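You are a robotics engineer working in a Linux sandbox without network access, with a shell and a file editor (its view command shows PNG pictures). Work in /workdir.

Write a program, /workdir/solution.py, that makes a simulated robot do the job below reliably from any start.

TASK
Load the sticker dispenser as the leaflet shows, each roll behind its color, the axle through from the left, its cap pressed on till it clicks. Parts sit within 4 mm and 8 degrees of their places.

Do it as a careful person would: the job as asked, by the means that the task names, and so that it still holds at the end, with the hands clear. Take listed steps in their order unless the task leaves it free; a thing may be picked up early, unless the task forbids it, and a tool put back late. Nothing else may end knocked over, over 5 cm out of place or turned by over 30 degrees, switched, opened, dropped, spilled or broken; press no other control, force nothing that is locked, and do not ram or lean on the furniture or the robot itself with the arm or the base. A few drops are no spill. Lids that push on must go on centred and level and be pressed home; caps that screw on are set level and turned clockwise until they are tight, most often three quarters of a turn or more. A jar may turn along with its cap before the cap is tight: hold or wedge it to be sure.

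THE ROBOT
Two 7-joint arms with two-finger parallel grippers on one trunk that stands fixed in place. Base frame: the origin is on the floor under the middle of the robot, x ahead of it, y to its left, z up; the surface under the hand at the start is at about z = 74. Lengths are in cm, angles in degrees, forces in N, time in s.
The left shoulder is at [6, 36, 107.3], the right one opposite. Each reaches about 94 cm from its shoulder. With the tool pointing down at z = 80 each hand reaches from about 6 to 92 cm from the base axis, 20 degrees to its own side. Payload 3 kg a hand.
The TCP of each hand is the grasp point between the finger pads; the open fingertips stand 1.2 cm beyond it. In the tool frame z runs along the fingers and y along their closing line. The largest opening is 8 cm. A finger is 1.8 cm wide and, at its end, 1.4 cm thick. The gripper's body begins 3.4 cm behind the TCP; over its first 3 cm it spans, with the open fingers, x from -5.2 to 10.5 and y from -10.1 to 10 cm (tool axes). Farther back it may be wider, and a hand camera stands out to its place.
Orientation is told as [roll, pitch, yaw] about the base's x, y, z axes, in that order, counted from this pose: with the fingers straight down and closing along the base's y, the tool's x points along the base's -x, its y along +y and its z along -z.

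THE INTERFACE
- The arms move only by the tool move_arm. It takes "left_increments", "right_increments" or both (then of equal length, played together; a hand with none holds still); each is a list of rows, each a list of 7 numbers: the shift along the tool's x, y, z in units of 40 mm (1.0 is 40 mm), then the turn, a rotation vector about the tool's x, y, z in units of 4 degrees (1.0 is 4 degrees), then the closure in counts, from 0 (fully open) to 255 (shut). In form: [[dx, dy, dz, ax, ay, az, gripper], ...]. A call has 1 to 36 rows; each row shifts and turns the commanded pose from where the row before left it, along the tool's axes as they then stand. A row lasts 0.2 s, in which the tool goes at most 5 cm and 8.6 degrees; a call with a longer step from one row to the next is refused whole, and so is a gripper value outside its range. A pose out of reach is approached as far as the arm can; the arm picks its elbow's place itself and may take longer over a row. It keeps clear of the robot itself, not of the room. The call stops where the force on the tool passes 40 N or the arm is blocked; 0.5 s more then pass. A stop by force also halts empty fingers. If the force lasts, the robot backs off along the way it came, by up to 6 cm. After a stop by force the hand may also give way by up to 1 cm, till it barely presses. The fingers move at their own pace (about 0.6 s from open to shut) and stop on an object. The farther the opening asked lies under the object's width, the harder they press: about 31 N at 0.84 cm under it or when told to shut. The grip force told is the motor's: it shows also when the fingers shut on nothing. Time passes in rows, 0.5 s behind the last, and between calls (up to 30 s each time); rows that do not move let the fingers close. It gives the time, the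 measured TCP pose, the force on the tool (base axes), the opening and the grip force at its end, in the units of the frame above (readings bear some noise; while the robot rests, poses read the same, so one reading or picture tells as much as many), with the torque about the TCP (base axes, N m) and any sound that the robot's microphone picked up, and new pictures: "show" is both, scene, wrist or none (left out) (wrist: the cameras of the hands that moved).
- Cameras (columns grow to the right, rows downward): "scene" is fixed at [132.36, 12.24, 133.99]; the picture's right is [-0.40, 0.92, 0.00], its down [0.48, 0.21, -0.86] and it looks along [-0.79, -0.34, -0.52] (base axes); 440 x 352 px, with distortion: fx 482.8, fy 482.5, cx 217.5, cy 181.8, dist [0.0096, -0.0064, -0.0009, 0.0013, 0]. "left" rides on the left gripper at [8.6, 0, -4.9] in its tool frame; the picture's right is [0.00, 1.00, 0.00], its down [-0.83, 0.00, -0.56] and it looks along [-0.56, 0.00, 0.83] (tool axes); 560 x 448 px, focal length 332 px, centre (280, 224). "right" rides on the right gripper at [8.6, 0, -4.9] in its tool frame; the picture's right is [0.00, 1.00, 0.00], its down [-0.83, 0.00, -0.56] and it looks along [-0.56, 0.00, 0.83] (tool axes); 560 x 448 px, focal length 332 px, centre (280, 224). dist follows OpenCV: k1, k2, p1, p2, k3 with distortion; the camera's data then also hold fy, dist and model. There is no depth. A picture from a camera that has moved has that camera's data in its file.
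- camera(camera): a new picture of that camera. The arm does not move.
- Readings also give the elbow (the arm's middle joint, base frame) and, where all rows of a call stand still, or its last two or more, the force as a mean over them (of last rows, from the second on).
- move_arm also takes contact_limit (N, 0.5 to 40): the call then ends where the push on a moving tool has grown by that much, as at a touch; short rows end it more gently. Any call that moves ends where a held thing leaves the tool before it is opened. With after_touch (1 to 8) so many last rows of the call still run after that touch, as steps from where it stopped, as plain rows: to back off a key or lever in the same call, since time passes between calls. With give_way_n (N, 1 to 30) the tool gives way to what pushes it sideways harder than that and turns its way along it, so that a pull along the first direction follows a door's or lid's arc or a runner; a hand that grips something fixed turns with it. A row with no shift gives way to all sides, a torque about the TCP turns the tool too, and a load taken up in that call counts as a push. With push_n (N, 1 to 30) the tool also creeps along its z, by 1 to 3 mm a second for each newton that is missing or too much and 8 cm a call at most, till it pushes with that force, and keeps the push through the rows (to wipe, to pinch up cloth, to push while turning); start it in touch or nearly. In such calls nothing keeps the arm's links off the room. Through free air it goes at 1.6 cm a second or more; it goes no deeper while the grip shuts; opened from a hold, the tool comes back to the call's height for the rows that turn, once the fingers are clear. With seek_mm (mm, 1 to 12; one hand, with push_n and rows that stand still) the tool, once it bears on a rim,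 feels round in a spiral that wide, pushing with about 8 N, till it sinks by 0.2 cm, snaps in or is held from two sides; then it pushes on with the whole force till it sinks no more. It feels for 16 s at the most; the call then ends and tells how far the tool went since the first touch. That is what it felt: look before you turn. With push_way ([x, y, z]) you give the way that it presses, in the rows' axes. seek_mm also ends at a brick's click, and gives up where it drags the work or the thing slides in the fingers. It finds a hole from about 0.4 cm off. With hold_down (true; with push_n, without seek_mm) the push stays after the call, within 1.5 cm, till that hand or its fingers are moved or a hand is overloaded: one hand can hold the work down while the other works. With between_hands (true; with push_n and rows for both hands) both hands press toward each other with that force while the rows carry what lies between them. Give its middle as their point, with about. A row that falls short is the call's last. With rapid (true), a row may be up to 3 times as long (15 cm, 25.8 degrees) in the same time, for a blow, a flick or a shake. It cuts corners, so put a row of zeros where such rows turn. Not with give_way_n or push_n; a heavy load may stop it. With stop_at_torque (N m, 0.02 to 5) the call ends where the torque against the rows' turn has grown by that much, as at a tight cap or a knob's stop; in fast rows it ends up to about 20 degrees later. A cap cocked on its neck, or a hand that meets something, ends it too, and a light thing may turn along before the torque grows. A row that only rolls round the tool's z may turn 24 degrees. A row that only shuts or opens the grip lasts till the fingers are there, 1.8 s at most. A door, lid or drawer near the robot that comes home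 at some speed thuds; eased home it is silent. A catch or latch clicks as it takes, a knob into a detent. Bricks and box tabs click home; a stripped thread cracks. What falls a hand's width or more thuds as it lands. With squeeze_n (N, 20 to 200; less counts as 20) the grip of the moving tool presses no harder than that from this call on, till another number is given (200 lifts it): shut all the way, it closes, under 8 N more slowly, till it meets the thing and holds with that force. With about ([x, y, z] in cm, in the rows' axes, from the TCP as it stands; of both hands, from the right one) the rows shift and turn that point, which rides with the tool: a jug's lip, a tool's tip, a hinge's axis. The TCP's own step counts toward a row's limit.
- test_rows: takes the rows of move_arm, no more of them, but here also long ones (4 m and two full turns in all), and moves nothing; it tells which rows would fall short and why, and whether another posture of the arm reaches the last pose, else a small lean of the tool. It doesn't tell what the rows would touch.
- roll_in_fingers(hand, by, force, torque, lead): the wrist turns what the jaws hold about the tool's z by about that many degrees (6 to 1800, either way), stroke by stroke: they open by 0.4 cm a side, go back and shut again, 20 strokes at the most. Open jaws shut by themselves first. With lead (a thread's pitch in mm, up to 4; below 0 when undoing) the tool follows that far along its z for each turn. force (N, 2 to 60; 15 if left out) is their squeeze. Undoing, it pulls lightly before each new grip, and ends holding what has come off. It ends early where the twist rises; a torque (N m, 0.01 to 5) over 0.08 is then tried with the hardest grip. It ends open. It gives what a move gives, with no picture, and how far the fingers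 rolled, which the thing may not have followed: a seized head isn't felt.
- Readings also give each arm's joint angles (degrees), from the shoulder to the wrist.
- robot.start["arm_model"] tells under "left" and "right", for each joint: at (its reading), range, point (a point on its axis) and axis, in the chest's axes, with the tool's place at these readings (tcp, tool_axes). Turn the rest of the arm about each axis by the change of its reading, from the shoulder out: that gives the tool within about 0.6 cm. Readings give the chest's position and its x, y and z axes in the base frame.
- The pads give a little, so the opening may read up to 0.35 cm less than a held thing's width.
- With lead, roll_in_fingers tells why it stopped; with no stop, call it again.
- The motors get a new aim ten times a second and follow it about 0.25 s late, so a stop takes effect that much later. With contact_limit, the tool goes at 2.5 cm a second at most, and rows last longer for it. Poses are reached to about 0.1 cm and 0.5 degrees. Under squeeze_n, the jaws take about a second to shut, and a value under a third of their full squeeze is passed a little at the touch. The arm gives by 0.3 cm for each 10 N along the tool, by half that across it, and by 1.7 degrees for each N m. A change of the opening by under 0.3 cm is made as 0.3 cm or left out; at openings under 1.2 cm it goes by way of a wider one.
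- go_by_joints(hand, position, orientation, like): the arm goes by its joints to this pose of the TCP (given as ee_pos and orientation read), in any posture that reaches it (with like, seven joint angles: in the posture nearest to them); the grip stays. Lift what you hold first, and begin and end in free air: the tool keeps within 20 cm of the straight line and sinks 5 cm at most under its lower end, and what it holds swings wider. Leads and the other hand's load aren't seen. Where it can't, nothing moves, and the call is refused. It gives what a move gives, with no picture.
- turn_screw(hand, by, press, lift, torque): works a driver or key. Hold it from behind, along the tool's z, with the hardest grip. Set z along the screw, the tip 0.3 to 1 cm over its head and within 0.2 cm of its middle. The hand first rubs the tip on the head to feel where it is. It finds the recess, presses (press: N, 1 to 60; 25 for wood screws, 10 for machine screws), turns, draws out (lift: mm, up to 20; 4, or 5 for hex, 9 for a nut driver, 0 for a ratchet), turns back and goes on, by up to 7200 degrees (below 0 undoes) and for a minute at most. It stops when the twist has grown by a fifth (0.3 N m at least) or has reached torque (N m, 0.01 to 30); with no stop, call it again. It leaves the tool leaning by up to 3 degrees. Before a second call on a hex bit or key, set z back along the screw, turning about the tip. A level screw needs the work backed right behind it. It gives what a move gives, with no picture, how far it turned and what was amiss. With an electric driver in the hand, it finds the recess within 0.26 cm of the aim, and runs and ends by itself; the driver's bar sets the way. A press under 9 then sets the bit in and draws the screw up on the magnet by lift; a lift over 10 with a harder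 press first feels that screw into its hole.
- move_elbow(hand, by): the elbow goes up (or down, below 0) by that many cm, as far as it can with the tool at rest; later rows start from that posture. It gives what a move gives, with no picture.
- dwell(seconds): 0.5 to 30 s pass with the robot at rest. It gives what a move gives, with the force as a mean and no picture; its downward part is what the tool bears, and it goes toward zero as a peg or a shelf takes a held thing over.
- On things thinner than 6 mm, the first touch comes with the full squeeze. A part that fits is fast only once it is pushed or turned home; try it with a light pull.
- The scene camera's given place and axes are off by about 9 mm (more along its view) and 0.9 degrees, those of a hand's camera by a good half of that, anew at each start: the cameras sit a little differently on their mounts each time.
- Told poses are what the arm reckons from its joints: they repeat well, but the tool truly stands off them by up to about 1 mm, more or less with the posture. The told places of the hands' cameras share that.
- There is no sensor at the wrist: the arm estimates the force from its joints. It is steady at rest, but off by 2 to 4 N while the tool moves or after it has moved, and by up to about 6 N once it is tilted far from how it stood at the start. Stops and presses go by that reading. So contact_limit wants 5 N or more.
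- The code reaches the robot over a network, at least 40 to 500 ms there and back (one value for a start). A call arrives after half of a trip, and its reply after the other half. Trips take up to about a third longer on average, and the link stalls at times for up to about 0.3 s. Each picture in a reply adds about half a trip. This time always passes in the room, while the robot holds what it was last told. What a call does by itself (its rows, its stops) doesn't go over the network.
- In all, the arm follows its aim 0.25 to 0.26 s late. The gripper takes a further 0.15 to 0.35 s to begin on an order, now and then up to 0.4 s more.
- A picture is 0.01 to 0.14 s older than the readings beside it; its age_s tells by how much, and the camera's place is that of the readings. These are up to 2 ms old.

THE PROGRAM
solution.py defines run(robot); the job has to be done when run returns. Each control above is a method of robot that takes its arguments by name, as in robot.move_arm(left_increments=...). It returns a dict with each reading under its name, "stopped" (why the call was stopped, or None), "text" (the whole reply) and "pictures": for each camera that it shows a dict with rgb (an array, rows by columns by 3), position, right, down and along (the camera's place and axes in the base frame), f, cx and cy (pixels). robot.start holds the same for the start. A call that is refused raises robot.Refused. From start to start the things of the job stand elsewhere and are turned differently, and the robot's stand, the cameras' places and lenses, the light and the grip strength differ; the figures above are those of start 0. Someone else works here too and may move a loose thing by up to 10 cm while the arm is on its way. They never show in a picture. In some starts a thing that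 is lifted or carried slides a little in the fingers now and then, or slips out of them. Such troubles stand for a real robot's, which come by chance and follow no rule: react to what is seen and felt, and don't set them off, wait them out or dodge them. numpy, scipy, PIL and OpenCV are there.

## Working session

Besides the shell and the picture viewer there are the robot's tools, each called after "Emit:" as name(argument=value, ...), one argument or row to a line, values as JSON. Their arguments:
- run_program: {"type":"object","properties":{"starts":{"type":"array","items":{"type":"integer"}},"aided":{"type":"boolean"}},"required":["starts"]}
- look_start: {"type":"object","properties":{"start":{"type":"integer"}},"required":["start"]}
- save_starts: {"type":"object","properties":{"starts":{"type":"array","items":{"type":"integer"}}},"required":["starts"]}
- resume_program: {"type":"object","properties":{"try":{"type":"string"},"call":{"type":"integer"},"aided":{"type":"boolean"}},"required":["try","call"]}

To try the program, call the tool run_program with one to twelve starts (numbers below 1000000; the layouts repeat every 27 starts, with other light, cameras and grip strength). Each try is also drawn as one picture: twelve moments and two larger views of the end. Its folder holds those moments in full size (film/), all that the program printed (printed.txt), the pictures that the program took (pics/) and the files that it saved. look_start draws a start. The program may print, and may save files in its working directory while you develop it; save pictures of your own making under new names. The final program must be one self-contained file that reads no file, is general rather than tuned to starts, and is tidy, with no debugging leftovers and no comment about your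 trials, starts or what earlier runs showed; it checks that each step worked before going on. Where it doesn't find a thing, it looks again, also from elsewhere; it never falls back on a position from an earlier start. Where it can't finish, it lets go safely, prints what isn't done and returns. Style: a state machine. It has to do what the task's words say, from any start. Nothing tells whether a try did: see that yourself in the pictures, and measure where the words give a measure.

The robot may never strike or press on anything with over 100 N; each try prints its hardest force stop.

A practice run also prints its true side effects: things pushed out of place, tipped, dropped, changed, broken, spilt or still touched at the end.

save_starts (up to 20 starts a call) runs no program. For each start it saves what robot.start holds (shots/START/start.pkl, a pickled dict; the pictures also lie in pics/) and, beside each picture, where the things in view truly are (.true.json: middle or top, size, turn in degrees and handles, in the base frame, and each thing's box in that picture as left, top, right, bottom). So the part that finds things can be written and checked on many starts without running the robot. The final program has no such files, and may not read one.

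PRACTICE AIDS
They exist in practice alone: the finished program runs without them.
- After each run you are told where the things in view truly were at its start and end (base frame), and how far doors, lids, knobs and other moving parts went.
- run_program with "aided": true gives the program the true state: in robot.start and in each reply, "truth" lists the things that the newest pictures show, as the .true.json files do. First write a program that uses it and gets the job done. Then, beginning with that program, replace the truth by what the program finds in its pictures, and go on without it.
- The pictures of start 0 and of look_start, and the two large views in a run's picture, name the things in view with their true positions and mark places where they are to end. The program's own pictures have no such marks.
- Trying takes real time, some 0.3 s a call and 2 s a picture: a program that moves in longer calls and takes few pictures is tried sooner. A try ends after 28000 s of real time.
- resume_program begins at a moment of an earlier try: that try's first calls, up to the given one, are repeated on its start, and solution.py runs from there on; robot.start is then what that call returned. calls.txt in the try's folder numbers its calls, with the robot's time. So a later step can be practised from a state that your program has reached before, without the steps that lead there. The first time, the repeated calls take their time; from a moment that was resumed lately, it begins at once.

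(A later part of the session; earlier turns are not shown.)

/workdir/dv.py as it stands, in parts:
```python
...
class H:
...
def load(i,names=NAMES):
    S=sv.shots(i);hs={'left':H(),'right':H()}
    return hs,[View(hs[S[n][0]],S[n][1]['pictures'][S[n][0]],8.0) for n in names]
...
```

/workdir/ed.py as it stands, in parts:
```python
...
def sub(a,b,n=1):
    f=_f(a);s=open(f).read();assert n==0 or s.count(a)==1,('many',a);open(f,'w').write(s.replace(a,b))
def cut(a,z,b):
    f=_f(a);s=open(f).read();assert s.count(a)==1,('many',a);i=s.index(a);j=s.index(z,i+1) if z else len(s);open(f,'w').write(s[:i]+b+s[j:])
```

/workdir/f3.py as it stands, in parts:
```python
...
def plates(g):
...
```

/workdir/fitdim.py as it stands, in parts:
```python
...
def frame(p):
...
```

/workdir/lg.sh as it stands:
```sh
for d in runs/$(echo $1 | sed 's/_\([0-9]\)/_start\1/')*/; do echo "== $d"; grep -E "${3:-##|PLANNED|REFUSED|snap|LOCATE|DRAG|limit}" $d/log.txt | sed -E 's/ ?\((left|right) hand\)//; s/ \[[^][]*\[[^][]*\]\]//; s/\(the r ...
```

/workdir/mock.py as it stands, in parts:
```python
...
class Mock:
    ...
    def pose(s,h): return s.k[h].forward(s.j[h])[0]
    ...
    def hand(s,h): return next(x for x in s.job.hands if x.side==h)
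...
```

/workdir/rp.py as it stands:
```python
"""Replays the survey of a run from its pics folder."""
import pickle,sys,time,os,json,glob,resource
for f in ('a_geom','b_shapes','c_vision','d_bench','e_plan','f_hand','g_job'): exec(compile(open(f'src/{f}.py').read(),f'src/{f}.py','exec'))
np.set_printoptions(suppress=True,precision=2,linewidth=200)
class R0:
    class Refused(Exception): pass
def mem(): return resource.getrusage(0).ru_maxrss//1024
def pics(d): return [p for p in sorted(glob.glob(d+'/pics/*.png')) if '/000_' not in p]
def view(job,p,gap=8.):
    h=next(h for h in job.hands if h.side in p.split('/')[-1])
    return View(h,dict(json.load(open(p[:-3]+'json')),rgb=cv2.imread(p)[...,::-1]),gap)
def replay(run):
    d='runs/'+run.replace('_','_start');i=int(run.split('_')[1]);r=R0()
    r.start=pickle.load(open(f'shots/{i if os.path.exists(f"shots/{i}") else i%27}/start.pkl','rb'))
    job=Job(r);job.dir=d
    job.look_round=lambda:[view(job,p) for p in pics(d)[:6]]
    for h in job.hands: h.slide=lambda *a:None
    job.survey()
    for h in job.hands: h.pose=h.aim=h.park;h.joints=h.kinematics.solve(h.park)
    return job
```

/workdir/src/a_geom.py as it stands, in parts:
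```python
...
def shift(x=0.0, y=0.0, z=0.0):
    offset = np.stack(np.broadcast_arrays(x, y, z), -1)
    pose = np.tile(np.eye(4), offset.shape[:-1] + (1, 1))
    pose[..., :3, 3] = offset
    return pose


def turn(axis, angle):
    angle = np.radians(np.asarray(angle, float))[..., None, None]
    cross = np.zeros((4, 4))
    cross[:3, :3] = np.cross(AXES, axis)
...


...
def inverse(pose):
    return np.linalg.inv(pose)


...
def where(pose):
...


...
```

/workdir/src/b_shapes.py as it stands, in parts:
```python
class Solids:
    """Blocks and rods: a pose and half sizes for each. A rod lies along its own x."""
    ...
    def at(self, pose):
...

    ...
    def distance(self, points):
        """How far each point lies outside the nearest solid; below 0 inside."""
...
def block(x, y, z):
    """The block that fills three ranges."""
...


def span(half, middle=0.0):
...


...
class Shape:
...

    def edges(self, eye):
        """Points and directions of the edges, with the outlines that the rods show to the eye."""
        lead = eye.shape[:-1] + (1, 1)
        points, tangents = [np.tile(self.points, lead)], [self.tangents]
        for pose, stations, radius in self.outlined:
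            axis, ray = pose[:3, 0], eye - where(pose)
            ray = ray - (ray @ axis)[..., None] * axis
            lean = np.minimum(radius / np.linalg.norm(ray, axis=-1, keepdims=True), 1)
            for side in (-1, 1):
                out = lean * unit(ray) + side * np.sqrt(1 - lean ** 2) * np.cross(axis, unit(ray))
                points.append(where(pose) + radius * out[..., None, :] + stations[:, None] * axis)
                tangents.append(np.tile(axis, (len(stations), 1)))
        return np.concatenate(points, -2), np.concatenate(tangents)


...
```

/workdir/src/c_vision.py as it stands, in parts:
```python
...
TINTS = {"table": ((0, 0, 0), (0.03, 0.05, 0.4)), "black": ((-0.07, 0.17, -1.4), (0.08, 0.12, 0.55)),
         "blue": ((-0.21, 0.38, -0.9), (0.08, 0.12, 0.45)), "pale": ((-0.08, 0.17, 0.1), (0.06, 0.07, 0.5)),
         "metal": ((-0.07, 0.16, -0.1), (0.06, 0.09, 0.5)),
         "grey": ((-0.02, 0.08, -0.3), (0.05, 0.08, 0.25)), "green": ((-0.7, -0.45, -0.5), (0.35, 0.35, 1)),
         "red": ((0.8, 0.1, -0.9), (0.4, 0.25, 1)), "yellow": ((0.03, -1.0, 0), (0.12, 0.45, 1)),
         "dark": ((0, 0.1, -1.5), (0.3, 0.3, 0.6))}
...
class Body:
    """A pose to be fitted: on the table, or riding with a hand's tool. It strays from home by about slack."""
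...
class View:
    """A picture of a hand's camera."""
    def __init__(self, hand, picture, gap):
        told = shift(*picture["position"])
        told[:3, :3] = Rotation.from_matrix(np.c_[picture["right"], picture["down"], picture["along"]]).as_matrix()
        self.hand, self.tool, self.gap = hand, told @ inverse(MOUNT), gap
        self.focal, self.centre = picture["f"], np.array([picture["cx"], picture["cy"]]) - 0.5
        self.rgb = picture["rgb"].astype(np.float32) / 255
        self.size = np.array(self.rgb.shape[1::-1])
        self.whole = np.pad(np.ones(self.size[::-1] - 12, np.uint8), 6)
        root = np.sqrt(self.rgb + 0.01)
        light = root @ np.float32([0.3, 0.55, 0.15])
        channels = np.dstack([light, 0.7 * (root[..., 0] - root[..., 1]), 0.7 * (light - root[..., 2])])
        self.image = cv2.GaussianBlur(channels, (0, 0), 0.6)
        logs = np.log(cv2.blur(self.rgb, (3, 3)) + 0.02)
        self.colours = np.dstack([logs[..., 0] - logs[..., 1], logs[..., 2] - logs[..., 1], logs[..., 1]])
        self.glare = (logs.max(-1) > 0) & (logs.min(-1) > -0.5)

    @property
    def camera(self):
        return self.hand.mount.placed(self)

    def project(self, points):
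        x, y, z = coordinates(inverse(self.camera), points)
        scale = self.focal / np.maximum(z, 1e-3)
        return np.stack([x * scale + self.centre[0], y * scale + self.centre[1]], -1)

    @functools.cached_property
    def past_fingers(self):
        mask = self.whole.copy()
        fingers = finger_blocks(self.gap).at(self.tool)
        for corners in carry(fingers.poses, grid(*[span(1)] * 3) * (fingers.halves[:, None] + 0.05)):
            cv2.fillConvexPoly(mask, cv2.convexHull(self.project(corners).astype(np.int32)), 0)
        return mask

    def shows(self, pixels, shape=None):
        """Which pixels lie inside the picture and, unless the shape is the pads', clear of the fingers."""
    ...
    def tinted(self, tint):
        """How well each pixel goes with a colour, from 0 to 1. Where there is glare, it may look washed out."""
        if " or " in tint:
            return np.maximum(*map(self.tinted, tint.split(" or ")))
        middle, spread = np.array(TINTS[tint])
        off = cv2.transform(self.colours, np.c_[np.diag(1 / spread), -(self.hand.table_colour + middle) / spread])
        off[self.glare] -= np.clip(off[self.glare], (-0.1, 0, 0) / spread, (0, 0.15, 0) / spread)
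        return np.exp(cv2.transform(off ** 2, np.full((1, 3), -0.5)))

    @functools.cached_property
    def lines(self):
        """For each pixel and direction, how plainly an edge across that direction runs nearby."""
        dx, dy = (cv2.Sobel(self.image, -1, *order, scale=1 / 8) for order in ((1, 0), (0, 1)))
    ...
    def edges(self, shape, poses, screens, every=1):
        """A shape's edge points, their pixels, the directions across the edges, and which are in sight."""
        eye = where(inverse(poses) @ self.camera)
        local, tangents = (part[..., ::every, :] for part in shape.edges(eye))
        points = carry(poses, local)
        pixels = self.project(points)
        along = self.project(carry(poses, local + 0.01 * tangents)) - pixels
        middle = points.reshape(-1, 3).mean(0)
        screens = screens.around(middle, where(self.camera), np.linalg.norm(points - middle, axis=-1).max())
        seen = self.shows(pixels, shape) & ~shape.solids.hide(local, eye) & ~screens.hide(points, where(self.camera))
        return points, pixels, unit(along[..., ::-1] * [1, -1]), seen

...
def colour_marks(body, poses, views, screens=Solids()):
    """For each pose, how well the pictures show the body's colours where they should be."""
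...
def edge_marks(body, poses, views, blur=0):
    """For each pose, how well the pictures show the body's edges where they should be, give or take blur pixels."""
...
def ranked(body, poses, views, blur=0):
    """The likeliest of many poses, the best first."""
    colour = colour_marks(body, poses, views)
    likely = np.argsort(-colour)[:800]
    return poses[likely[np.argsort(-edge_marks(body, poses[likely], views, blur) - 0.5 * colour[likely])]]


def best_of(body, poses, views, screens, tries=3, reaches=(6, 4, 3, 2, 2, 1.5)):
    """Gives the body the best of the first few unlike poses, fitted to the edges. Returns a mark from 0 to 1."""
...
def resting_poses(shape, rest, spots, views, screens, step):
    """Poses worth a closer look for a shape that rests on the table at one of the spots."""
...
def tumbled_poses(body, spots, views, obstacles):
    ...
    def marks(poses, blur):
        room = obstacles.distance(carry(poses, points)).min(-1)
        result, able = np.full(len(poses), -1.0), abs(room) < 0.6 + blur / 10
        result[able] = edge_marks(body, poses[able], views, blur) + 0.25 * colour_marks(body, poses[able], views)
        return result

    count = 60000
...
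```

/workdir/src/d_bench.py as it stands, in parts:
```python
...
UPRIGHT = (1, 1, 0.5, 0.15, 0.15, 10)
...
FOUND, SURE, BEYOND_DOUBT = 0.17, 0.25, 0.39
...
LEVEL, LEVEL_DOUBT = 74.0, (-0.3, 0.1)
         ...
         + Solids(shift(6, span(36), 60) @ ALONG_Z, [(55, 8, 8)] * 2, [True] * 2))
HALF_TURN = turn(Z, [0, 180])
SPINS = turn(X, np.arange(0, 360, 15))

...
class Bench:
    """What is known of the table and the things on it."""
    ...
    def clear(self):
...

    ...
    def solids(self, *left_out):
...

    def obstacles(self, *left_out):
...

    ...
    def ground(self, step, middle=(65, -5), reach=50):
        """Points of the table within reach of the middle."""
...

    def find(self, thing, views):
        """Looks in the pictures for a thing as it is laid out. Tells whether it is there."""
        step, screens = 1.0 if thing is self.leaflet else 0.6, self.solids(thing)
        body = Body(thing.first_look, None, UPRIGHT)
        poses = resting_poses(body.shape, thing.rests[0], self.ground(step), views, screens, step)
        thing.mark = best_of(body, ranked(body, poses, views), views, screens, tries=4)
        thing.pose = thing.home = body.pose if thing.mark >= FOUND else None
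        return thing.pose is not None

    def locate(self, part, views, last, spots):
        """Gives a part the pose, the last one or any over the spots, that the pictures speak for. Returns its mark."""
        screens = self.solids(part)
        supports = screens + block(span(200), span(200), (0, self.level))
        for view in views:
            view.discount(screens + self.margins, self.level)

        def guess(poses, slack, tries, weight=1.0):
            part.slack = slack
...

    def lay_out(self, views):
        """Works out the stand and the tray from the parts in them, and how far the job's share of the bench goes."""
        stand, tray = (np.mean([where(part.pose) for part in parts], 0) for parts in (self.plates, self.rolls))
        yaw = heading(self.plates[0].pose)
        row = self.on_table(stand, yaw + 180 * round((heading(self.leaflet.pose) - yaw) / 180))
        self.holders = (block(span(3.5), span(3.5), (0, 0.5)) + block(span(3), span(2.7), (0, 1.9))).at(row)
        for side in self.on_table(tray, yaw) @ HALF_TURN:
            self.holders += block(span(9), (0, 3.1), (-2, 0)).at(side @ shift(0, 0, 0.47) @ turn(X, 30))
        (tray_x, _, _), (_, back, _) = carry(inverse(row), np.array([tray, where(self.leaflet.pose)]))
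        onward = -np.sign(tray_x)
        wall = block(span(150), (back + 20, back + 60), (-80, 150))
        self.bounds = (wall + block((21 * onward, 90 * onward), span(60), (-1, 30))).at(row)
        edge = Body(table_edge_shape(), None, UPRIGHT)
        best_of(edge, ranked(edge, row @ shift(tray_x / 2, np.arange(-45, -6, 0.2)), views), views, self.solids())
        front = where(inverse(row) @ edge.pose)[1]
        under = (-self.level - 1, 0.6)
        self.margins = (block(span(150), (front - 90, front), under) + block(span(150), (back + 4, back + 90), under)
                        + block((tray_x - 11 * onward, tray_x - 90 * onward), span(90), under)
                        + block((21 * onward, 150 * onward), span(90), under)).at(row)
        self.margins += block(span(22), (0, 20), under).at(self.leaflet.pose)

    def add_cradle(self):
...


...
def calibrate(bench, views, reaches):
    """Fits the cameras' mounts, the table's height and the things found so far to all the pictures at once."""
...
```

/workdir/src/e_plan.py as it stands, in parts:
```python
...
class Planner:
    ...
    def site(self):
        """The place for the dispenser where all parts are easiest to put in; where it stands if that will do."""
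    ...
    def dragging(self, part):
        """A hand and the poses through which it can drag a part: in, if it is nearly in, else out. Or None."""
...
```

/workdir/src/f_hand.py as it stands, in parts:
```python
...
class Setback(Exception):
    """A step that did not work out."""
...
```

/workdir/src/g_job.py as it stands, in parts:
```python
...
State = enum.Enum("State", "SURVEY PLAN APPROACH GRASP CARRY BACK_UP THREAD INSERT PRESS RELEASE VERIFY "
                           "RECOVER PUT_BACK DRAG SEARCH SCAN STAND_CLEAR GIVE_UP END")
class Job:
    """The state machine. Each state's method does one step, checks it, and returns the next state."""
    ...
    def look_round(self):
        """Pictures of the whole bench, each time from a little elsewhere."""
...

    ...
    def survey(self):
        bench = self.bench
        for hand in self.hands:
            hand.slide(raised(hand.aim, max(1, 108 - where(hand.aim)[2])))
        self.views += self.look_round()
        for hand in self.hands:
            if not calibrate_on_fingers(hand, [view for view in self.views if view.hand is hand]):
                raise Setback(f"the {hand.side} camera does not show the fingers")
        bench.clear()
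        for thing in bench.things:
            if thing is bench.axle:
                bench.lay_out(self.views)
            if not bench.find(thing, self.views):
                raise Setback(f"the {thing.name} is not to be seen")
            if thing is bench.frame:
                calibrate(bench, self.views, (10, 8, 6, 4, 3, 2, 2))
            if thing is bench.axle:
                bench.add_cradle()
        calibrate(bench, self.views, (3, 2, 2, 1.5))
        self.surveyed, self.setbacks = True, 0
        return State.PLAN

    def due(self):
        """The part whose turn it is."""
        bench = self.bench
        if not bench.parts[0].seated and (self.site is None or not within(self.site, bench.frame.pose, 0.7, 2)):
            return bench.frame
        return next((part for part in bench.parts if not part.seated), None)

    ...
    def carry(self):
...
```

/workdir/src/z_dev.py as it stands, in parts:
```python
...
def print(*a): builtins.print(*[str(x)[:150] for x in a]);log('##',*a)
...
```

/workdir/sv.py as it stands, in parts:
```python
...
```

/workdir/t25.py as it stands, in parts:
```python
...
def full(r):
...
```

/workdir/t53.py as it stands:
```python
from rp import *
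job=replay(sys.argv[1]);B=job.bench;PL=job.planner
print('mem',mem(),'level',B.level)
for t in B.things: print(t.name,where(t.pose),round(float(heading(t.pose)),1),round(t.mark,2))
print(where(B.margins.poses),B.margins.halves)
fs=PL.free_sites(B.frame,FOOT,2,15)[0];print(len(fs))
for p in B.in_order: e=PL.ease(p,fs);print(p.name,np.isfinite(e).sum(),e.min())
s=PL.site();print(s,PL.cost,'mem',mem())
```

View /workdir/v/a.png

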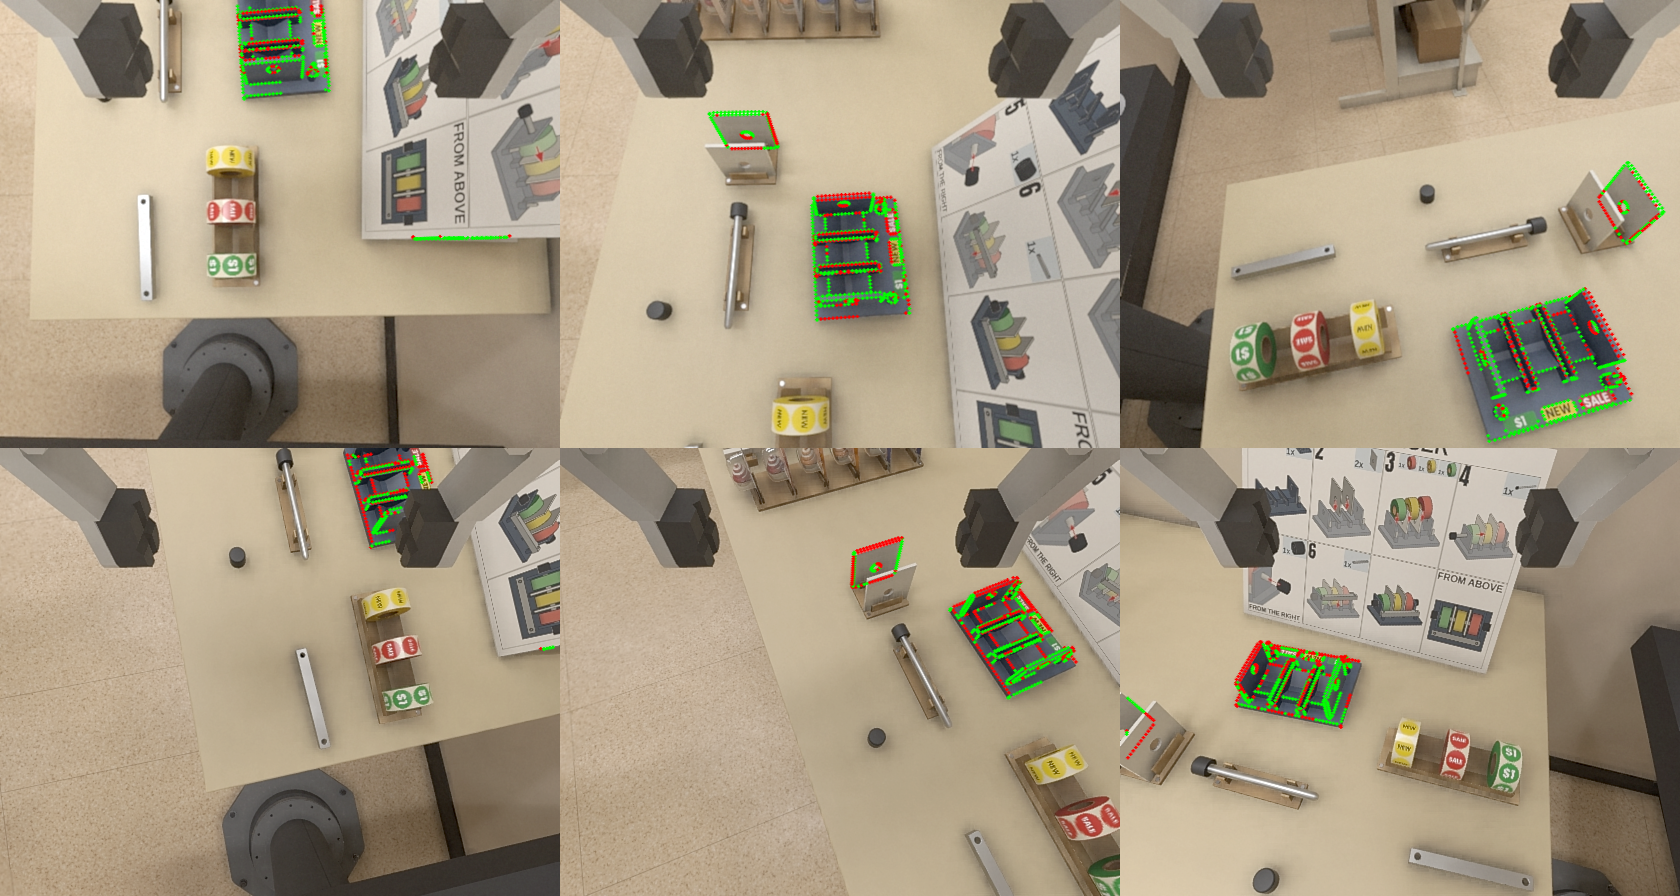

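```bash
cd /workdir; cat > t55.py <<'E'
from rp import *
job=replay('040_443');B=job.bench;PL=job.planner;V=job.views
p=B.plates[1];false=p.pose
true=B.plates[0].pose@shift(-4.5)
body=Body(p.first_look,None,UPRIGHT);scr=B.frame.shape.solids.at(B.frame.pose)+B.plates[0].shape.solids.at(B.plates[0].pose)+B.leaflet.shape.solids.at(B.leaflet.pose)
print('true mark',best_of(body,true[None],V,scr),where(body.pose),colour_marks(body,true,V),edge_marks(body,true[None],V))
m=B.margins;B.margins=Solids()
poses=resting_poses(body.shape,p.rests[0],B.ground(.6),V,scr,.6);B.margins=m
d=np.linalg.norm(where(poses)-where(true),axis=1);print(len(poses),d.min())
c=colour_marks(body,poses,V);print('colour 800th',np.sort(-c)[800])
r=ranked(body,poses,V);print(np.flatnonzero(np.linalg.norm(where(r)-where(true),axis=1)<.7)[:5],where(r[:12]))
P=pics(job.dir)[6:]
for n in (4,4,3,3):
    t=time.process_time();PL.site();print('site',time.process_time()-t,mem())
    t=time.process_time();PL.dragging(B.frame);print('drag',time.process_time()-t,mem())
    views=[view(job,q) for q in P[:n]];P=P[n:];last=B.frame.pose;B.frame.pose=None
    t=time.process_time();print(B.locate(B.frame,views,last,B.ground(.6,where(last),16)));print('locate',time.process_time()-t,mem(),flush=True)
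E
python t55.py
```

```text
true mark 0.6428163421868645 [82.23 -4.14 78.17] 0.8147254783624717 [0.4]
23135 0.33005948872885016
colour 800th -0.41322146649567665
[10 24 25 27 31] [[ 44.6 -36.2  78.3]
 [ 44.6 -36.8  78.3]
 [ 44.6 -37.4  78.3]
 [ 44.6 -38.   78.3]
 [ 44.6 -34.4  78.3]
 [ 44.6 -35.6  78.3]
 [ 44.6 -35.   78.3]
 [ 44.6 -38.6  78.3]
 [ 44.6 -33.8  78.3]
 [ 44.6 -39.2  78.3]
 [ 82.4  -4.4  78.3]
 [ 44.6 -33.2  78.3]]
site 15.305546282999998 441
drag 2.181017936 441
0.6270313990509473
locate 14.866042407000002 1143
site 14.846561320000006 1143
drag 1.906277284000005 1143
0.6095931545873841
locate 13.689895288000002 1201
site 14.760772126000006 1201
drag 2.023382767000001 1201
0.6155071192234518
locate 10.41270801799999 1201
site 15.071842679999989 1201
drag 1.9342002670000085 1201
0.5965747096723415
locate 11.191244073999997 1201
```

```bash
cd /workdir; cp -r src old/src_ctx11; cat ed.py par.sh; for d in runs/0[2-4]*; do n=$(ls $d/pics 2>/dev/null | grep -c png); echo -n "${d#runs/}:$n "; done | sed 's/_start/_/g' | fold -w 200; sed -n 1,156p src/a_geom.py
```

```text
import glob
def _f(a):
    fs=[f for f in sorted(glob.glob('src/*.py')) if a in open(f).read()];assert len(fs)==1,(fs,a);return fs[0]
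def sub(a,b,n=1):
    f=_f(a);s=open(f).read();assert n==0 or s.count(a)==1,('many',a);open(f,'w').write(s.replace(a,b))
def cut(a,z,b):
    f=_f(a);s=open(f).read();assert s.count(a)==1,('many',a);i=s.index(a);j=s.index(z,i+1) if z else len(s);open(f,'w').write(s[:i]+b+s[j:])
export OMP_NUM_THREADS=1; f=$1; shift; timeout 570 python $f 0 "$@" > /tmp/o1 2>&1 & timeout 570 python $f 1 "$@" > /tmp/o2 2>&1; wait; cat /tmp/o1 /tmp/o2 | sort -s -k1,1V
020_104:49 020_107:62 020_113:70 020_125:49 020_130:49 020_131:55 020_132:54 020_133:78 021_100:3 022_140:118 022_141:99 022_142:58 022_143:112 022_144:73 022_145:77 023_140:84 023_141:77 023_142:52 0
23_145:65 023_146:120 023_147:70 023_148:40 023_149:128 025_149:45 025_150:38 025_151:38 025_152:43 025_153:52 025_154:44 025_155:41 025_156:38 025_157:38 025_158:61 025_159:41 025_160:38 026_155:1 02
7_153:0 028_161:37 028_162:117 028_163:38 028_164:53 028_165:32 028_166:44 028_167:26 028_168:46 029_161:36 029_163:26 029_164:60 029_168:34 029_169:34 029_170:55 030_171:131 030_172:70 030_173:41 030
_174:134 030_175:75 030_176:144 031_177:152 031_178:144 031_179:93 031_180:49 031_182:99 032_300:43 032_301:55 032_302:38 032_303:38 032_304:52 032_305:38 032_306:38 032_307:38 033_400:38 033_401:38 0
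33_402:43 033_403:38 033_404:38 033_405:38 033_406:94 033_407:38 033_408:43 033_409:48 033_410:38 033_411:43 034_412:38 034_413:38 034_414:39 034_415:55 034_416:68 034_417:56 034_418:43 034_419:38 034
_420:38 034_421:38 034_422:38 034_433:38 035_416:0 036_414:46 036_416:38 036_417:38 036_423:38 036_424:38 036_425:38 036_426:38 036_427:55 036_428:59 036_429:38 036_430:38 036_431:48 037_414:49 037_42
7:68 037_434:43 037_435:67 037_436:38 037_437:55 038_427:80 038_435:48 038_438:42 038_439:47 038_440:70 038_441:48 039_427:141 039_435:107 039_438:82 039_441:43 040_427:134 040_442:51 040_443:23 040_4
44:38 040_445:55 040_446:38 040_447:48 040_448:43 040_449:38 040_450:38 040_451:78 040_452:38 import collections
import contextlib
import dataclasses
import enum
import functools
import itertools
import operator

import cv2
import numpy as np
from scipy import ndimage
from scipy.spatial.transform import Rotation

# Lengths are in cm, angles in degrees. A pose is a 4 x 4 matrix; most helpers take stacks of them.

X, Y, Z = AXES = np.eye(3)
FIRST = operator.itemgetter(0)


def unit(v):
    return v / (np.linalg.norm(v, axis=-1, keepdims=True) + 1e-12)


def grid(*ranges):
    return np.stack(np.meshgrid(*ranges, indexing="ij"), -1).reshape(-1, len(ranges))


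def steps(reach, step):
    return np.arange(-round(reach / step), round(reach / step) + 1) * step


def shift(x=0.0, y=0.0, z=0.0):
    offset = np.stack(np.broadcast_arrays(x, y, z), -1)
    pose = np.tile(np.eye(4), offset.shape[:-1] + (1, 1))
    pose[..., :3, 3] = offset
    return pose


def turn(axis, angle):
    angle = np.radians(np.asarray(angle, float))[..., None, None]
    cross = np.zeros((4, 4))
    cross[:3, :3] = np.cross(AXES, axis)
    return np.eye(4) + np.sin(angle) * cross + (1 - np.cos(angle)) * (cross @ cross)


def twist(offset, rotvec):
    pose = shift(*np.transpose(offset))
    pose[..., :3, :3] = Rotation.from_rotvec(rotvec).as_matrix()
    return pose


def raised(pose, height):
    return shift(0, 0, height) @ pose


def attitude(pose):
    return shift(*-where(pose)) @ pose


def inverse(pose):
    return np.linalg.inv(pose)


def carry(pose, points):
    return np.insert(points, 3, 1, -1) @ np.swapaxes(pose[..., :3, :], -1, -2).copy()


def coordinates(pose, points):
    """Like carry for a single pose, but with x, y and z as three arrays."""
    return (pose[:3, :3] @ points.reshape(-1, 3).T + pose[:3, 3:]).reshape((3,) + points.shape[:-1])


def where(pose):
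    return pose[..., :3, 3]


def rotvec(pose):
    return Rotation.from_matrix(pose[..., :3, :3]).as_rotvec()


def heading(pose):
    return np.degrees(np.arctan2(pose[..., 1, 0], pose[..., 0, 0]))


def apart(a, b):
    """Distance and angle between two poses."""
    return np.linalg.norm(where(a) - where(b)), np.degrees(np.linalg.norm(rotvec(inverse(a) @ b)))


def within(a, b, distance, angle):
    return max(np.divide(apart(a, b), (distance, angle))) < 1


def between(a, b, count):
    """Poses along the straight way from a (left out) to b."""
    spin = rotvec(inverse(a) @ b)
    return np.array([shift(*(where(b) - where(a)) * t) @ a @ twist(0 * X, spin * t)
                     for t in np.arange(1, count + 1) / count])


FINGERS_DOWN = turn(Y, 180)


class Kinematics:
    """One arm's joints, from the model that the robot gives."""

    def __init__(self, start, side):
        model = start["arm_model"][side]
        self.chest = shift(*start["chest position"])
        self.chest[:3, :3] = np.transpose(start["chest axes"])
        self.axes = unit(np.array(model["axis"]))
        self.mirror = np.sign(self.axes[0, 2])
        self.points = np.array(model["point"])
        self.at = np.array(model["at"])
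        self.low, self.high = np.transpose(model["range"])
        self.tool = shift(*model["tcp"])
        self.tool[:3, :3] = Rotation.from_matrix(np.transpose(model["tool_axes"])).as_matrix()
        self.shoulder = carry(self.chest, self.points[:1])[0]

    def forward(self, joints):
        """The tool's pose, and a point on and the direction of each joint's axis."""
        link, points, axes = np.tile(self.chest, joints.shape[:-1] + (1, 1)), [], []
        for j, (axis, point) in enumerate(zip(self.axes, self.points)):
            points.append(link[..., :3, :3] @ point + where(link))
            axes.append(link[..., :3, :3] @ axis)
            step = turn(axis, joints[..., j] - self.at[j])
            step[..., :3, 3] = point - step[..., :3, :3] @ point
            link = link @ step
        return link @ self.tool, np.stack(points, -2), np.stack(axes, -2)

    def step(self, joints, goal, free=np.ones(7)):
        """The least change of the free joints that brings the tool toward goal, and the miss before it."""
        tool, points, axes = self.forward(joints)
        swing = 0.5 * np.cross(tool[..., :3, :3], goal[..., :3, :3], axis=-2).sum(-1)
        miss = np.concatenate([(where(goal) - where(tool)) / 30, swing], -1)
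        slope = np.concatenate([np.cross(axes, where(tool)[..., None, :] - points) / 30, axes], -1) * free[:, None]
        normal = np.swapaxes(slope, -1, -2) @ slope + 1e-4 * np.eye(6)
        change = np.degrees(slope @ np.linalg.solve(normal, miss[..., None]))[..., 0]
        change /= np.maximum(1, abs(change).max(-1, keepdims=True) / 25)
        return joints + change, 30 * np.linalg.norm(miss, axis=-1)

    def solve(self, goals):
        """Joints that reach the goals with the elbow straight above the arm; NaN where there are none."""
        reach = where(goals) - 20 * goals[..., :3, 2] - self.shoulder
        stretch = np.clip((np.linalg.norm(reach, axis=-1) - 40) / 40, 0, 1)
        joints = np.array([0, 0, 0, 140, 0, 45, -45]) + stretch[..., None] * [0, 50, 0, -70, 0, 10, 0]
        joints[..., 0] = np.degrees(np.arctan2(reach[..., 1], reach[..., 0])) * self.mirror
        tool, _, axes = self.forward(joints)
        local = inverse(tool) @ goals
        roll = np.degrees(np.arctan2(local[..., 1, 0] - local[..., 0, 1], local[..., 0, 0] + local[..., 1, 1]))
        joints[..., 6] += roll * np.sign((axes[..., 6, :] * tool[..., :3, 2]).sum(-1))
        for _ in range(12):
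            joints, miss = self.step(joints, goals, np.arange(7) != 2)
        middle = (self.low[6] + self.high[6]) / 2
        joints[..., 6] = (joints[..., 6] - middle + 180) % 360 - 180 + middle
        return np.where(miss[..., None] < 0.05, joints, np.nan)
```

```bash
cd /workdir; cat > q.py <<'E'
from ed import *
sub('''def steps(reach, step):''','''def batches(stack):
    """A long stack in pieces that take little memory to work on."""
    return np.array_split(stack, 1 + len(stack) // 2000)


def steps(reach, step):''')
sub('''    colour = colour_marks(body, poses, views)
''','''    colour = np.concatenate([colour_marks(body, batch, views) for batch in batches(poses)])
''')
sub('''        room = obstacles.distance(carry(poses, points)).min(-1)
        result, able = np.full(len(poses), -1.0), abs(room) < 0.6 + blur / 10
        result[able] = edge_marks(body, poses[able], views, blur) + 0.25 * colour_marks(body, poses[able], views)
        return result
''','''        room = np.concatenate([obstacles.distance(carry(batch, points)).min(-1) for batch in batches(poses)])
        result = np.full(len(poses), -1.0)
        for able in batches(np.flatnonzero(abs(room) < 0.6 + blur / 10)):
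            result[able] = edge_marks(body, poses[able], views, blur) + 0.25 * colour_marks(body, poses[able], views)
        return result
''')
sub('''        self.glare = (logs.max(-1) > 0) & (logs.min(-1) > -0.5)
''','''        self.glare = (logs.max(-1) > 0) & (logs.min(-1) > -0.5)
        self.tints = {}
''')
cut('''        if " or " in tint:''','''    @functools.cached_property
    def lines''','''        if " or " in tint:
            return np.maximum(*map(self.tinted, tint.split(" or ")))
        if tint not in self.tints:
            middle, spread = np.array(TINTS[tint])
            off = cv2.transform(self.colours, np.c_[np.diag(1 / spread), -(self.hand.table_colour + middle) / spread])
            off[self.glare] -= np.clip(off[self.glare], (-0.1, 0, 0) / spread, (0, 0.15, 0) / spread)
            self.tints[tint] = np.exp(cv2.transform(off ** 2, np.full((1, 3), -0.5)))
        return self.tints[tint]

''')
E
grep -n "table_colour" src/*.py | grep -v z_dev | cut -c1-150; python - <<'E'
from rp import *
job=Job.__new__(Job)
import dv
h=dv.H();h.table_colour=np.array([.05,-.2,-.3])
v=View(h,dict(json.load(open('runs/040_start443/pics/008_right.json')),rgb=cv2.imread('runs/040_start443/pics/008_right.png')),8)
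t=time.time();[v.tinted('blue') for _ in range(20)];print((time.time()-t)/20)
v.lines;t=time.time();cv2.GaussianBlur(v.lines,(0,0),9);print(time.time()-t,v.lines.dtype,v.colours.dtype,v.image.dtype)
E
```

```text
src/c_vision.py:103:        off = cv2.transform(self.colours, np.c_[np.diag(1 / spread), -(self.hand.table_colour + middle) / spread])
src/d_bench.py:337:    hand.table_colour = np.median(np.concatenate([view.colours[~view.glare][::9] for view in views]), 0)
src/d_bench.py:362:        colours = [[hand.table_colour] * 50]
src/d_bench.py:367:        hand.table_colour = np.median(np.concatenate(colours), 0)
src/f_hand.py:24:        self.table_colour = self.load = None
0.001214599609375
0.030872106552124023 float32 float32 float32
```

```bash
cd /workdir; sed -n 1,94p src/b_shapes.py; cat > q.py <<'E'
from ed import *
sub('''    colour = colour_marks(body, poses, views)
''','''    batches = np.array_split(poses, 1 + len(poses) // 5000)
    colour = np.concatenate([colour_marks(body, batch, views) for batch in batches])
''')
sub('''    def edges(self, eye):''','''    def edges(self, eye, every=1):''')
sub('''[np.tile(self.points, lead)], [self.tangents]
''','''[np.tile(self.points[::every], lead)], [self.tangents[::every]]
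''')
sub('''            axis, ray = pose[:3, 0], eye - where(pose)
''','''            axis, ray, stations = pose[:3, 0], eye - where(pose), stations[every // 2::every]
''')
sub('''(part[..., ::every, :] for part in shape.edges(eye))''','''shape.edges(eye, every)''')
E
python q.py; python t55.py | tail -12
```

```text
class Solids:
    """Blocks and rods: a pose and half sizes for each. A rod lies along its own x."""

    def __init__(self, poses=(), halves=(), rods=()):
        self.poses = np.reshape(poses, (-1, 4, 4))
        self.halves = np.reshape(halves, (-1, 3))
        self.rods = np.array(rods, bool)

    def __add__(self, other):
        return Solids(np.r_[self.poses, other.poses], np.r_[self.halves, other.halves], np.r_[self.rods, other.rods])

    def at(self, pose):
        return Solids(pose @ self.poses, self.halves, self.rods)

    def __getitem__(self, chosen):
        return Solids(self.poses[chosen], self.halves[chosen], self.rods[chosen])

    def around(self, a, b, radius):
        """The solids that may come within radius of the line from a to b."""
        offsets, way = where(self.poses) - a, b - a
        offsets = offsets - np.clip(offsets @ way / (way @ way + 1e-9), 0, 1)[:, None] * way
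        return self[np.linalg.norm(offsets, axis=1) < radius + np.linalg.norm(self.halves, axis=1)]

    def distance(self, points):
        """How far each point lies outside the nearest solid; below 0 inside."""
        least = np.full(points.shape[:-1], np.inf)
        for back, half, rod in zip(inverse(self.poses), self.halves, self.rods):
            x, y, z = abs(coordinates(back, points))
            over = [x - half[0], np.hypot(y, z) - half[1]] if rod else [x - half[0], y - half[1], z - half[2]]
            outside = np.sqrt(sum(np.maximum(side, 0) ** 2 for side in over))
            least = np.minimum(least, outside + np.minimum(np.maximum.reduce(over), 0))
        return least

    def hide(self, points, eye):
        """Which points lie behind a solid, seen from the eye."""
        hidden = np.zeros(points.shape[:-1], bool)
        for back, half, rod in zip(inverse(self.poses), self.halves - 0.02, self.rods):
            start = coordinates(back, points)
            ray = coordinates(back, eye + np.zeros(points.shape[:-2] + (3,)))[..., None] - start + 1e-9
            enter, leave = 0, 1
            for k in range(1 if rod else 3):
                middle, spread = -start[k] / ray[k], half[k] / abs(ray[k])
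                enter, leave = np.maximum(enter, middle - spread), np.minimum(leave, middle + spread)
            if rod:
                square = ray[1] ** 2 + ray[2] ** 2
                middle = -(start[1] * ray[1] + start[2] * ray[2]) / square
                spread = np.sqrt(np.maximum(middle ** 2 - (start[1] ** 2 + start[2] ** 2 - half[1] ** 2) / square, 0))
                enter, leave = np.maximum(enter, middle - spread), np.minimum(leave, middle + spread)
            hidden |= leave > enter
        return hidden


def block(x, y, z):
    """The block that fills three ranges."""
    ends = np.array([x, y, z], float)
    return Solids(shift(*ends.mean(1)), np.ptp(ends, axis=1) / 2, [False])


def span(half, middle=0.0):
    return middle - half, middle + half


def circle(pose, radius, count=12):
    """Points round a pose's x."""
    return where(pose @ turn(X, np.arange(count) * 360 / count) @ shift(0, radius))


ALONG_Z = turn(Y, -90)


class Shape:
    """What a thing looks like: its solids, points along its edges, patches of known colour, and what covers these."""

    def __init__(self, step=0.5):
        self.step, self.solids, self.cover = step, Solids(), Solids()
        self.points, self.tangents = np.zeros((2, 0, 3))
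        self.outlined, self.patches, self.bores = [], [], []

    def line(self, a, b):
        way = np.subtract(b, a)
        count = max(2, round(np.linalg.norm(way) / self.step))
        self.points = np.r_[self.points, a + np.linspace(0, 1, count + 2)[1:-1, None] * way]
        self.tangents = np.r_[self.tangents, np.tile(unit(way), (count, 1))]

    def rectangle(self, x, y, z):
        corners = [(x[0], y[0], z), (x[1], y[0], z), (x[1], y[1], z), (x[0], y[1], z)]
        for k in range(4):
            self.line(corners[k - 1], corners[k])

    def ring(self, pose, radius, count=14):
        self.points = np.r_[self.points, circle(pose, radius, count)]
        self.tangents = np.r_[self.tangents, circle(attitude(pose) @ turn(X, 90), 1, count)]
site 14.244292294000005 494
drag 1.889819873999997 496
0.6095931545873841
locate 7.846448735999999 506
site 11.934479334999992 506
drag 1.7219092579999966 521
0.6155071192234518
locate 6.131446514999993 521
site 12.391416429000003 521
drag 1.716882842000004 521
0.5965747096723415
locate 6.477839837999994 521
```

```bash
cd /workdir; cat > t56.py <<'E'
import rp,sys
from rp import *
G=rp.__dict__
_bo=G['best_of'];_fit=G['fit'];TR=[];OUT=[]
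def fit2(s,free,*a):
    _fit(s,free,*a)
    if len(free)==1: b=free[0];TR.append((b.support*np.sqrt(colour_marks(b,b.pose,[x[0] for x in s],s[0][2])),b.pose))
G['fit']=fit2
_find=Bench.find
def find(b,t,*a):
    TR.clear();r=_find(b,t,*a);k=int(np.argmax([m for m,_ in TR]));near=[np.linalg.norm(where(p)-where(TR[k][1]))<1 for _,p in TR]
    OUT.append((t.name,near.index(True),TR[k][0],max([m for (m,_),n in zip(TR,near) if not n]+[0])));return r
Bench.find=find
runs={}
for d in sorted(glob.glob('runs/0[2-9]*')):
    if len(pics(d))>=8 and all(s in p for s,p in zip(['right']*3+['left']*3,pics(d))): runs[int(d.split('start')[1])]=d[5:].replace('_start','_')
res={}
todo=[runs[i] for i in sorted(runs)][int(sys.argv[1])::2]
for run in todo:
    OUT.clear();t=time.time()
    try: job=replay(run);P={t.name:t.pose for t in job.bench.things};P['front']=job.bench.margins.poses[0]
    except Setback as e: P=str(e)
    res[run]=(list(OUT),P,time.time()-t,mem());pickle.dump(res,open('/tmp/sv_%s%s.pkl'%(sys.argv[2],sys.argv[1]),'wb'))
E
cat > q.py <<'E'
from ed import *
cut('''    def find(self, thing, views):''','''    def locate(self''','''    def find(self, thing, views):
        """Looks in the pictures for a thing as it is laid out. Tells whether it is there."""
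        step, screens = 1.0 if thing is self.leaflet else 0.6, self.solids(thing)
        body = Body(thing.first_look, None, UPRIGHT)
        poses = resting_poses(body.shape, thing.rests[0], self.ground(step), views, screens, step)
        thing.mark = best_of(body, ranked(body, poses, views), views, screens, tries=8)
        thing.pose = thing.home = body.pose if thing.mark >= FOUND else None
        return thing.pose is not None

''')
sub('''        self.margins = (block(span(150), (front - 90, front), under) + block(span(150), (back + 4, back + 90), under)
                        + block((tray_x - 11 * onward, tray_x - 90 * onward), span(90), under)
                        + block((21 * onward, 150 * onward), span(90), under)).at(row)
        self.margins += block(span(22), (0, 20), under).at(self.leaflet.pose)
''','''        self.margins = (block(span(150), (front - 90, front), UNDER) + block(span(150), (back + 4, back + 90), UNDER)
                        + block((tray_x - 11 * onward, tray_x - 90 * onward), span(90), UNDER)
                        + block((21 * onward, 150 * onward), span(90), UNDER)).at(row) + self.margins
''')
sub('''        under = (-self.level - 1, 0.6)
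''','')
sub('''HALF_TURN = turn(Z, [0, 180])
''','''UNDER = (-LEVEL - 1, 0.6)
HALF_TURN = turn(Z, [0, 180])
''')
sub('''    def lay_out(self, views):''','''    def fence_leaflet(self):
        self.margins = block(span(23), (0, 20), UNDER).at(self.leaflet.pose)

    def in_rows(self):
        """Whether the plates, and the rolls, stand side by side as their holders keep them."""
        pairs = [*itertools.permutations(self.plates), *itertools.permutations(self.rolls, 2)]
        return all((abs(where(inverse(a.pose) @ b.pose)) < (14, 2, 1)).all() for a, b in pairs)

    def lay_out(self, views):''')
cut('''        for thing in bench.things:
            if thing is bench.axle:''','''    def due(self''','''        for thing in bench.things:
            if not bench.find(thing, self.views):
                raise Setback(f"the {thing.name} is not to be seen")
            if thing is bench.frame:
                calibrate(bench, self.views, (10, 8, 6, 4, 3, 2, 2))
            elif thing is bench.leaflet:
                bench.fence_leaflet()
            elif thing is bench.plates[-1]:
                if not bench.in_rows() and self.setbacks < 2:
                    raise Setback("the plates and rolls are not to be seen in their holders")
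                bench.lay_out(self.views)
            elif thing is bench.axle:
                bench.add_cradle()
        calibrate(bench, self.views, (3, 2, 2, 1.5))
        self.views, self.surveyed, self.setbacks = [], True, 0
        return State.PLAN

''')
sub('''        self.views += self.look_round()''','''        self.views = self.views[-6:] + self.look_round()''')
E
python q.py; python t53.py 040_443 | head -12; export OMP_NUM_THREADS=1; (nohup python t56.py 0 a >/tmp/o1 2>&1 & nohup python t56.py 1 a > /tmp/o2 2>&1 &) ; sh lg.sh 040_427 200 | head -20
```

```text
mem 274 level 74.0
frame [ 70.76 -18.79  74.  ] 4.0 0.45
leaflet [ 65.81 -29.26  73.84] 178.9 0.58
green roll [ 41.59 -13.03  77.7 ] -179.0 0.5
yellow roll [ 53.59 -12.72  77.7 ] 1.4 0.54
red roll [ 47.62 -12.92  77.7 ] 1.2 0.47
left plate [82.23 -4.14 78.3 ] 1.4 0.64
right plate [86.72 -4.02 78.3 ] 1.2 0.63
axle [69.46 -3.85 76.28] -178.4 0.54
cap [63.84  4.89 75.  ] 0.0 0.54
guide bar [43.58 -1.68 74.7 ] -176.5 0.68
[[ 82.88  59.83  36.8 ]
== runs/040_start427/
PLANNED frame right 3 [ 59.56 -24.86 76.68] -> [37.5 -7. 74. ] -85 18s
PLANNED left plate right 4 [ 79.7 -10.72 80.8 ] -> [37.55 -7. 74. ] -85 0s
PLANNED right plate right 4 [ 75.21 -11.13 80.8 ] -> [37.54 -6.99 74. ] -85 0s
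PLANNED green roll left 0 [ 35.36 -22.67 78.35] -> [37.53 -6.98 74. ] -85 0s
PLANNED yellow roll left 0 [ 47.28 -21.56 78.35] -> [37.52 -7.13 74. ] -85 0s
PLANNED red roll left 0 [ 41.31 -22.09 78.35] -> [37.51 -7.12 73.99] -85 0s
PLANNED axle left 3 [ 69.51 -10.96 76.31] -> [37.53 -7.12 73.99] -85 0s
PLANNED cap left turn[0] 0 [46.6 -5.54 75.7 ] -> [ 63. -24. 74.] 90 1s
 210 mo l 372.6 [46.44, -5.39, 75.65] F [-2.1, 0.4, 0.8] g 2.11 row 1: the force on the tool passed its limit at 40 N 
## GRASP: stopped in row 1: the force on the tool passed its limit at 40 N 
LOCATE 39 cap 4 0.10 err [ 42.52 -9.18 -52.55] yaw 3.1 tilt 1.3/22 [ 39.39 -14.57 77.91]
LOCATE 40 cap 6 0.16 err [82.35 55.58 80.22] yaw 23.6 tilt -4.6/87 [37.55 3.41 74.57]
LOCATE 41 cap 4 0.17 err [-109.64 -51.06 76.13] yaw 26.4 tilt -0.5/87 [ 39.53 -14.29 78.25]
LOCATE 42 cap 6 0.19 err [103.37 52.18 84.67] yaw 26.3 tilt -4.0/87 [ 40.41 -14.42 78.34]
LOCATE 43 cap 4 0.15 err [114.57 54.45 67.75] yaw 24.8 tilt 4.9/87 [ 39.96 -15.09 78.48]
LOCATE 44 cap 6 0.21 err [110.21 50.79 75.35] yaw 26.5 tilt 1.0/87 [ 39.57 -14.03 78.43]
LOCATE 45 cap 4 0.23 err [-82.81 -51.25 83.28] yaw 25.2 tilt 6.9/87 [35.74 1.1 74.1 ]
LOCATE 46 cap 6 0.18 err [-105.6 -59.07 76.25] yaw 21.8 tilt -0.5/87 [ 38.99 -14.69 78.34]
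LOCATE 47 cap 4 0.16 err [109.68 47.9 80.08] yaw 28.1 tilt -1.5/87 [ 39.74 -15.62 78.33]
```

```bash
cd /workdir; grep -n -A22 "PLANNED cap" runs/040_start427/log.txt | head -30 | cut -c1-210; for r in 036 037 038; do grep -A14 "PLANNED cap left turn" runs/${r}_start427/log.txt | head -15| tail -8 | cut -c1-160; done; echo; grep -h -B4 -A4 "passed its limit" runs/037_start414/log.txt | cut -c1-170
```

```text
245:PLANNED cap left turn[0] 0 [46.6  -5.54 75.7 ] -> [ 63. -24.  74.] 90 1s
246-APPROACH
247-  201 go l 360.0 [46.6, -5.53, 84.64] F [-1.7, 0.5, 0.6] g 7.97 [38, 29, 3, 113, 25, 50, -130]  
248-TRACK 38 appr cap  0.31 moved [-0.   -0.15 -0.16] [-0. -0.  0.] err [-0.   -0.19 -0.05] yaw 35.9 tilt 90.0/0 
249-GRASP
250-  204 mo l 362.8 [46.4, -5.44, 84.73] F [-1.4, 0.4, 0.7] g 7.97   
251-  205 mo l 364.2 [46.4, -5.45, 84.7] F [-1.6, 0.1, 1.0] g 3.96   
252-  206 mo l 368.6 [46.43, -5.35, 75.73] F [-1.7, -2.2, 1.1] g 3.96   
253-  207 mo l 369.5 [46.49, -5.49, 75.72] F [-1.2, -1.7, 1.7] g 3.96   
254-  208 mo l 370.5 [46.35, -5.44, 75.75] F [-0.1, -1.6, 1.7] g 3.96   
255-  209 mo l 371.4 [46.45, -5.31, 75.59] F [-1.5, -1.4, 0.4] g 3.96   
256-  210 mo l 372.6 [46.44, -5.39, 75.65] F [-2.1, 0.4, 0.8] g 2.11  row 1 (left hand): the force on the tool passed its limit at 40 N (the readings are from a 
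257-## Setback in GRASP: stopped in row 1 (left hand): the force on the tool passed its limit at 40 N (the readings are from after the stop); the commanded pose is now the measured one
258-RECOVER
259-  211 mo l 374.0 [46.44, -5.38, 75.65] F [-2.5, 0.3, 0.8] g 2.11   
260-  212 mo l 376.1 [46.42, -5.38, 84.75] F [-0.9, -0.1, -0.4] g 2.11   
261-  213 mo l 377.3 [46.41, -5.41, 87.74] F [-0.6, -0.8, 1.1] g 2.11   
262-SEARCH
263-  214 go l 381.5 [41.98, 30.04, 129.95] F [-0.4, -1.4, -0.1] g 2.11 [9, -32, 0, 116, 0, 96, 9]  
264-  216 go r 384.8 [39.41, -5.46, 97.08] F [0.9, 0.7, 0.9] g 3.07 [42, -6, 0, 140, 6, 51, 37]  
265-  218 mo r 388.0 [39.4, -5.47, 97.08] F [0.8, 0.7, 0.7] g 7.99   
266-  220 go r 391.6 [46.41, -12.51, 97.12] F [1.4, 1.3, -0.4] g 7.99 [38, -4, -6, 138, -8, 49, -53]  
267-  223 go r 396.5 [53.56, -5.46, 97.08] F [-0.9, 0.3, -0.1] g 7.99 [36, 8, -2, 126, -5, 40, -143]  
  270 mo l 487.2 [46.45, -5.45, 75.79] F [-1.2, 0.5, 0.9] g 4.01   
  271 mo l 488.2 [46.45, -5.46, 75.68] F [-1.1, 0.3, 1.2] g 4.01   
  272 mo l 489.7 [46.45, -5.46, 75.68] F [-0.3, 0.8, 1.2] g 2.09   
  273 mo l 491.7 [46.47, -5.38, 84.62] F [0.8, -1.3, 1.6] g 2.09   
  274 mo l 492.8 [46.45, -5.43, 87.61] F [-0.5, -1.7, 1.5] g 2.09   
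CARRY
  REFUSED go_by_joints it found no way there; nothing moved
  275 go l 496.6 [55.53, -16.93, 85.36] F [-1.4, 1.2, 2.0] g 2.06 [42, 44, 1, 90, 42, 45, -26]  
  223 mo l 412.7 [46.49, -5.39, 75.75] F [-1.1, -1.4, 2.5] g 4.01   
  224 mo l 413.8 [46.4, -5.4, 75.65] F [1.2, -1.1, 4.0] g 4.01   
  225 mo l 414.8 [46.41, -5.44, 75.79] F [1.3, -1.8, 1.7] g 4.01   
  226 mo l 415.8 [46.39, -5.43, 75.68] F [0.3, -1.5, 3.5] g 4.01   
  227 mo l 417.1 [46.4, -5.43, 75.68] F [0.0, -1.4, 3.7] g 2.14   
  228 mo l 419.1 [46.37, -5.38, 84.63] F [0.7, -0.7, 0.9] g 2.14   
  229 mo l 420.2 [46.34, -5.4, 87.62] F [0.2, -1.0, 1.5] g 2.14   
CARRY
  277 mo l 544.1 [46.52, -5.42, 75.72] F [-1.2, -0.8, 3.5] g 4.01   
  278 mo l 545.0 [46.39, -5.38, 75.76] F [-1.5, -1.2, 2.8] g 4.01   
  279 mo l 546.0 [46.44, -5.47, 75.61] F [-0.7, 0.5, 2.9] g 4.01   
  280 mo l 547.0 [46.41, -5.37, 75.75] F [-1.4, 0.5, 2.7] g 4.01   
  281 mo l 548.4 [46.41, -5.37, 75.74] F [-1.3, 0.6, 2.8] g 2.09   
  282 mo l 550.4 [46.33, -5.38, 84.78] F [-1.0, 0.8, 1.9] g 2.09   
  283 mo l 551.5 [46.36, -5.35, 87.75] F [-1.5, -0.2, -0.1] g 2.09   
CARRY

  40 mo r 96.3 [39.46, -6.15, 87.58] F [0.1, -0.9, -12.3] g 4.78   
  41 mo r 97.5 [39.35, -6.08, 87.69] F [-1.1, -2.0, -13.4] g 4.78   
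  42 mo r 102.8 [39.39, -6.11, 76.73] F [-0.5, -1.0, -13.0] g 4.78   
RELEASE
  43 mo r 103.9 [39.47, -6.08, 76.69] F [-0.6, -0.9, -0.2] g 5.89  row 1 (right hand): the force on the tool passed its limit at 41 N (the readings are from  
## Setback in RELEASE: stopped in row 1 (right hand): the force on the tool passed its limit at 41 N (the readings are from after the stop); the commanded pose is now the
RECOVER
  44 mo r 105.4 [39.39, -6.13, 76.64] F [0.2, -1.4, 0.2] g 5.9   
  45 mo r 107.0 [39.43, -6.14, 76.52] F [-0.3, -1.4, -1.9] g 5.9  row 2 (right hand): TOUCH, as far along as the tool got 
  46 mo r 108.4 [39.42, -6.14, 76.53] F [-0.4, -1.2, -2.1] g 6.4   
```

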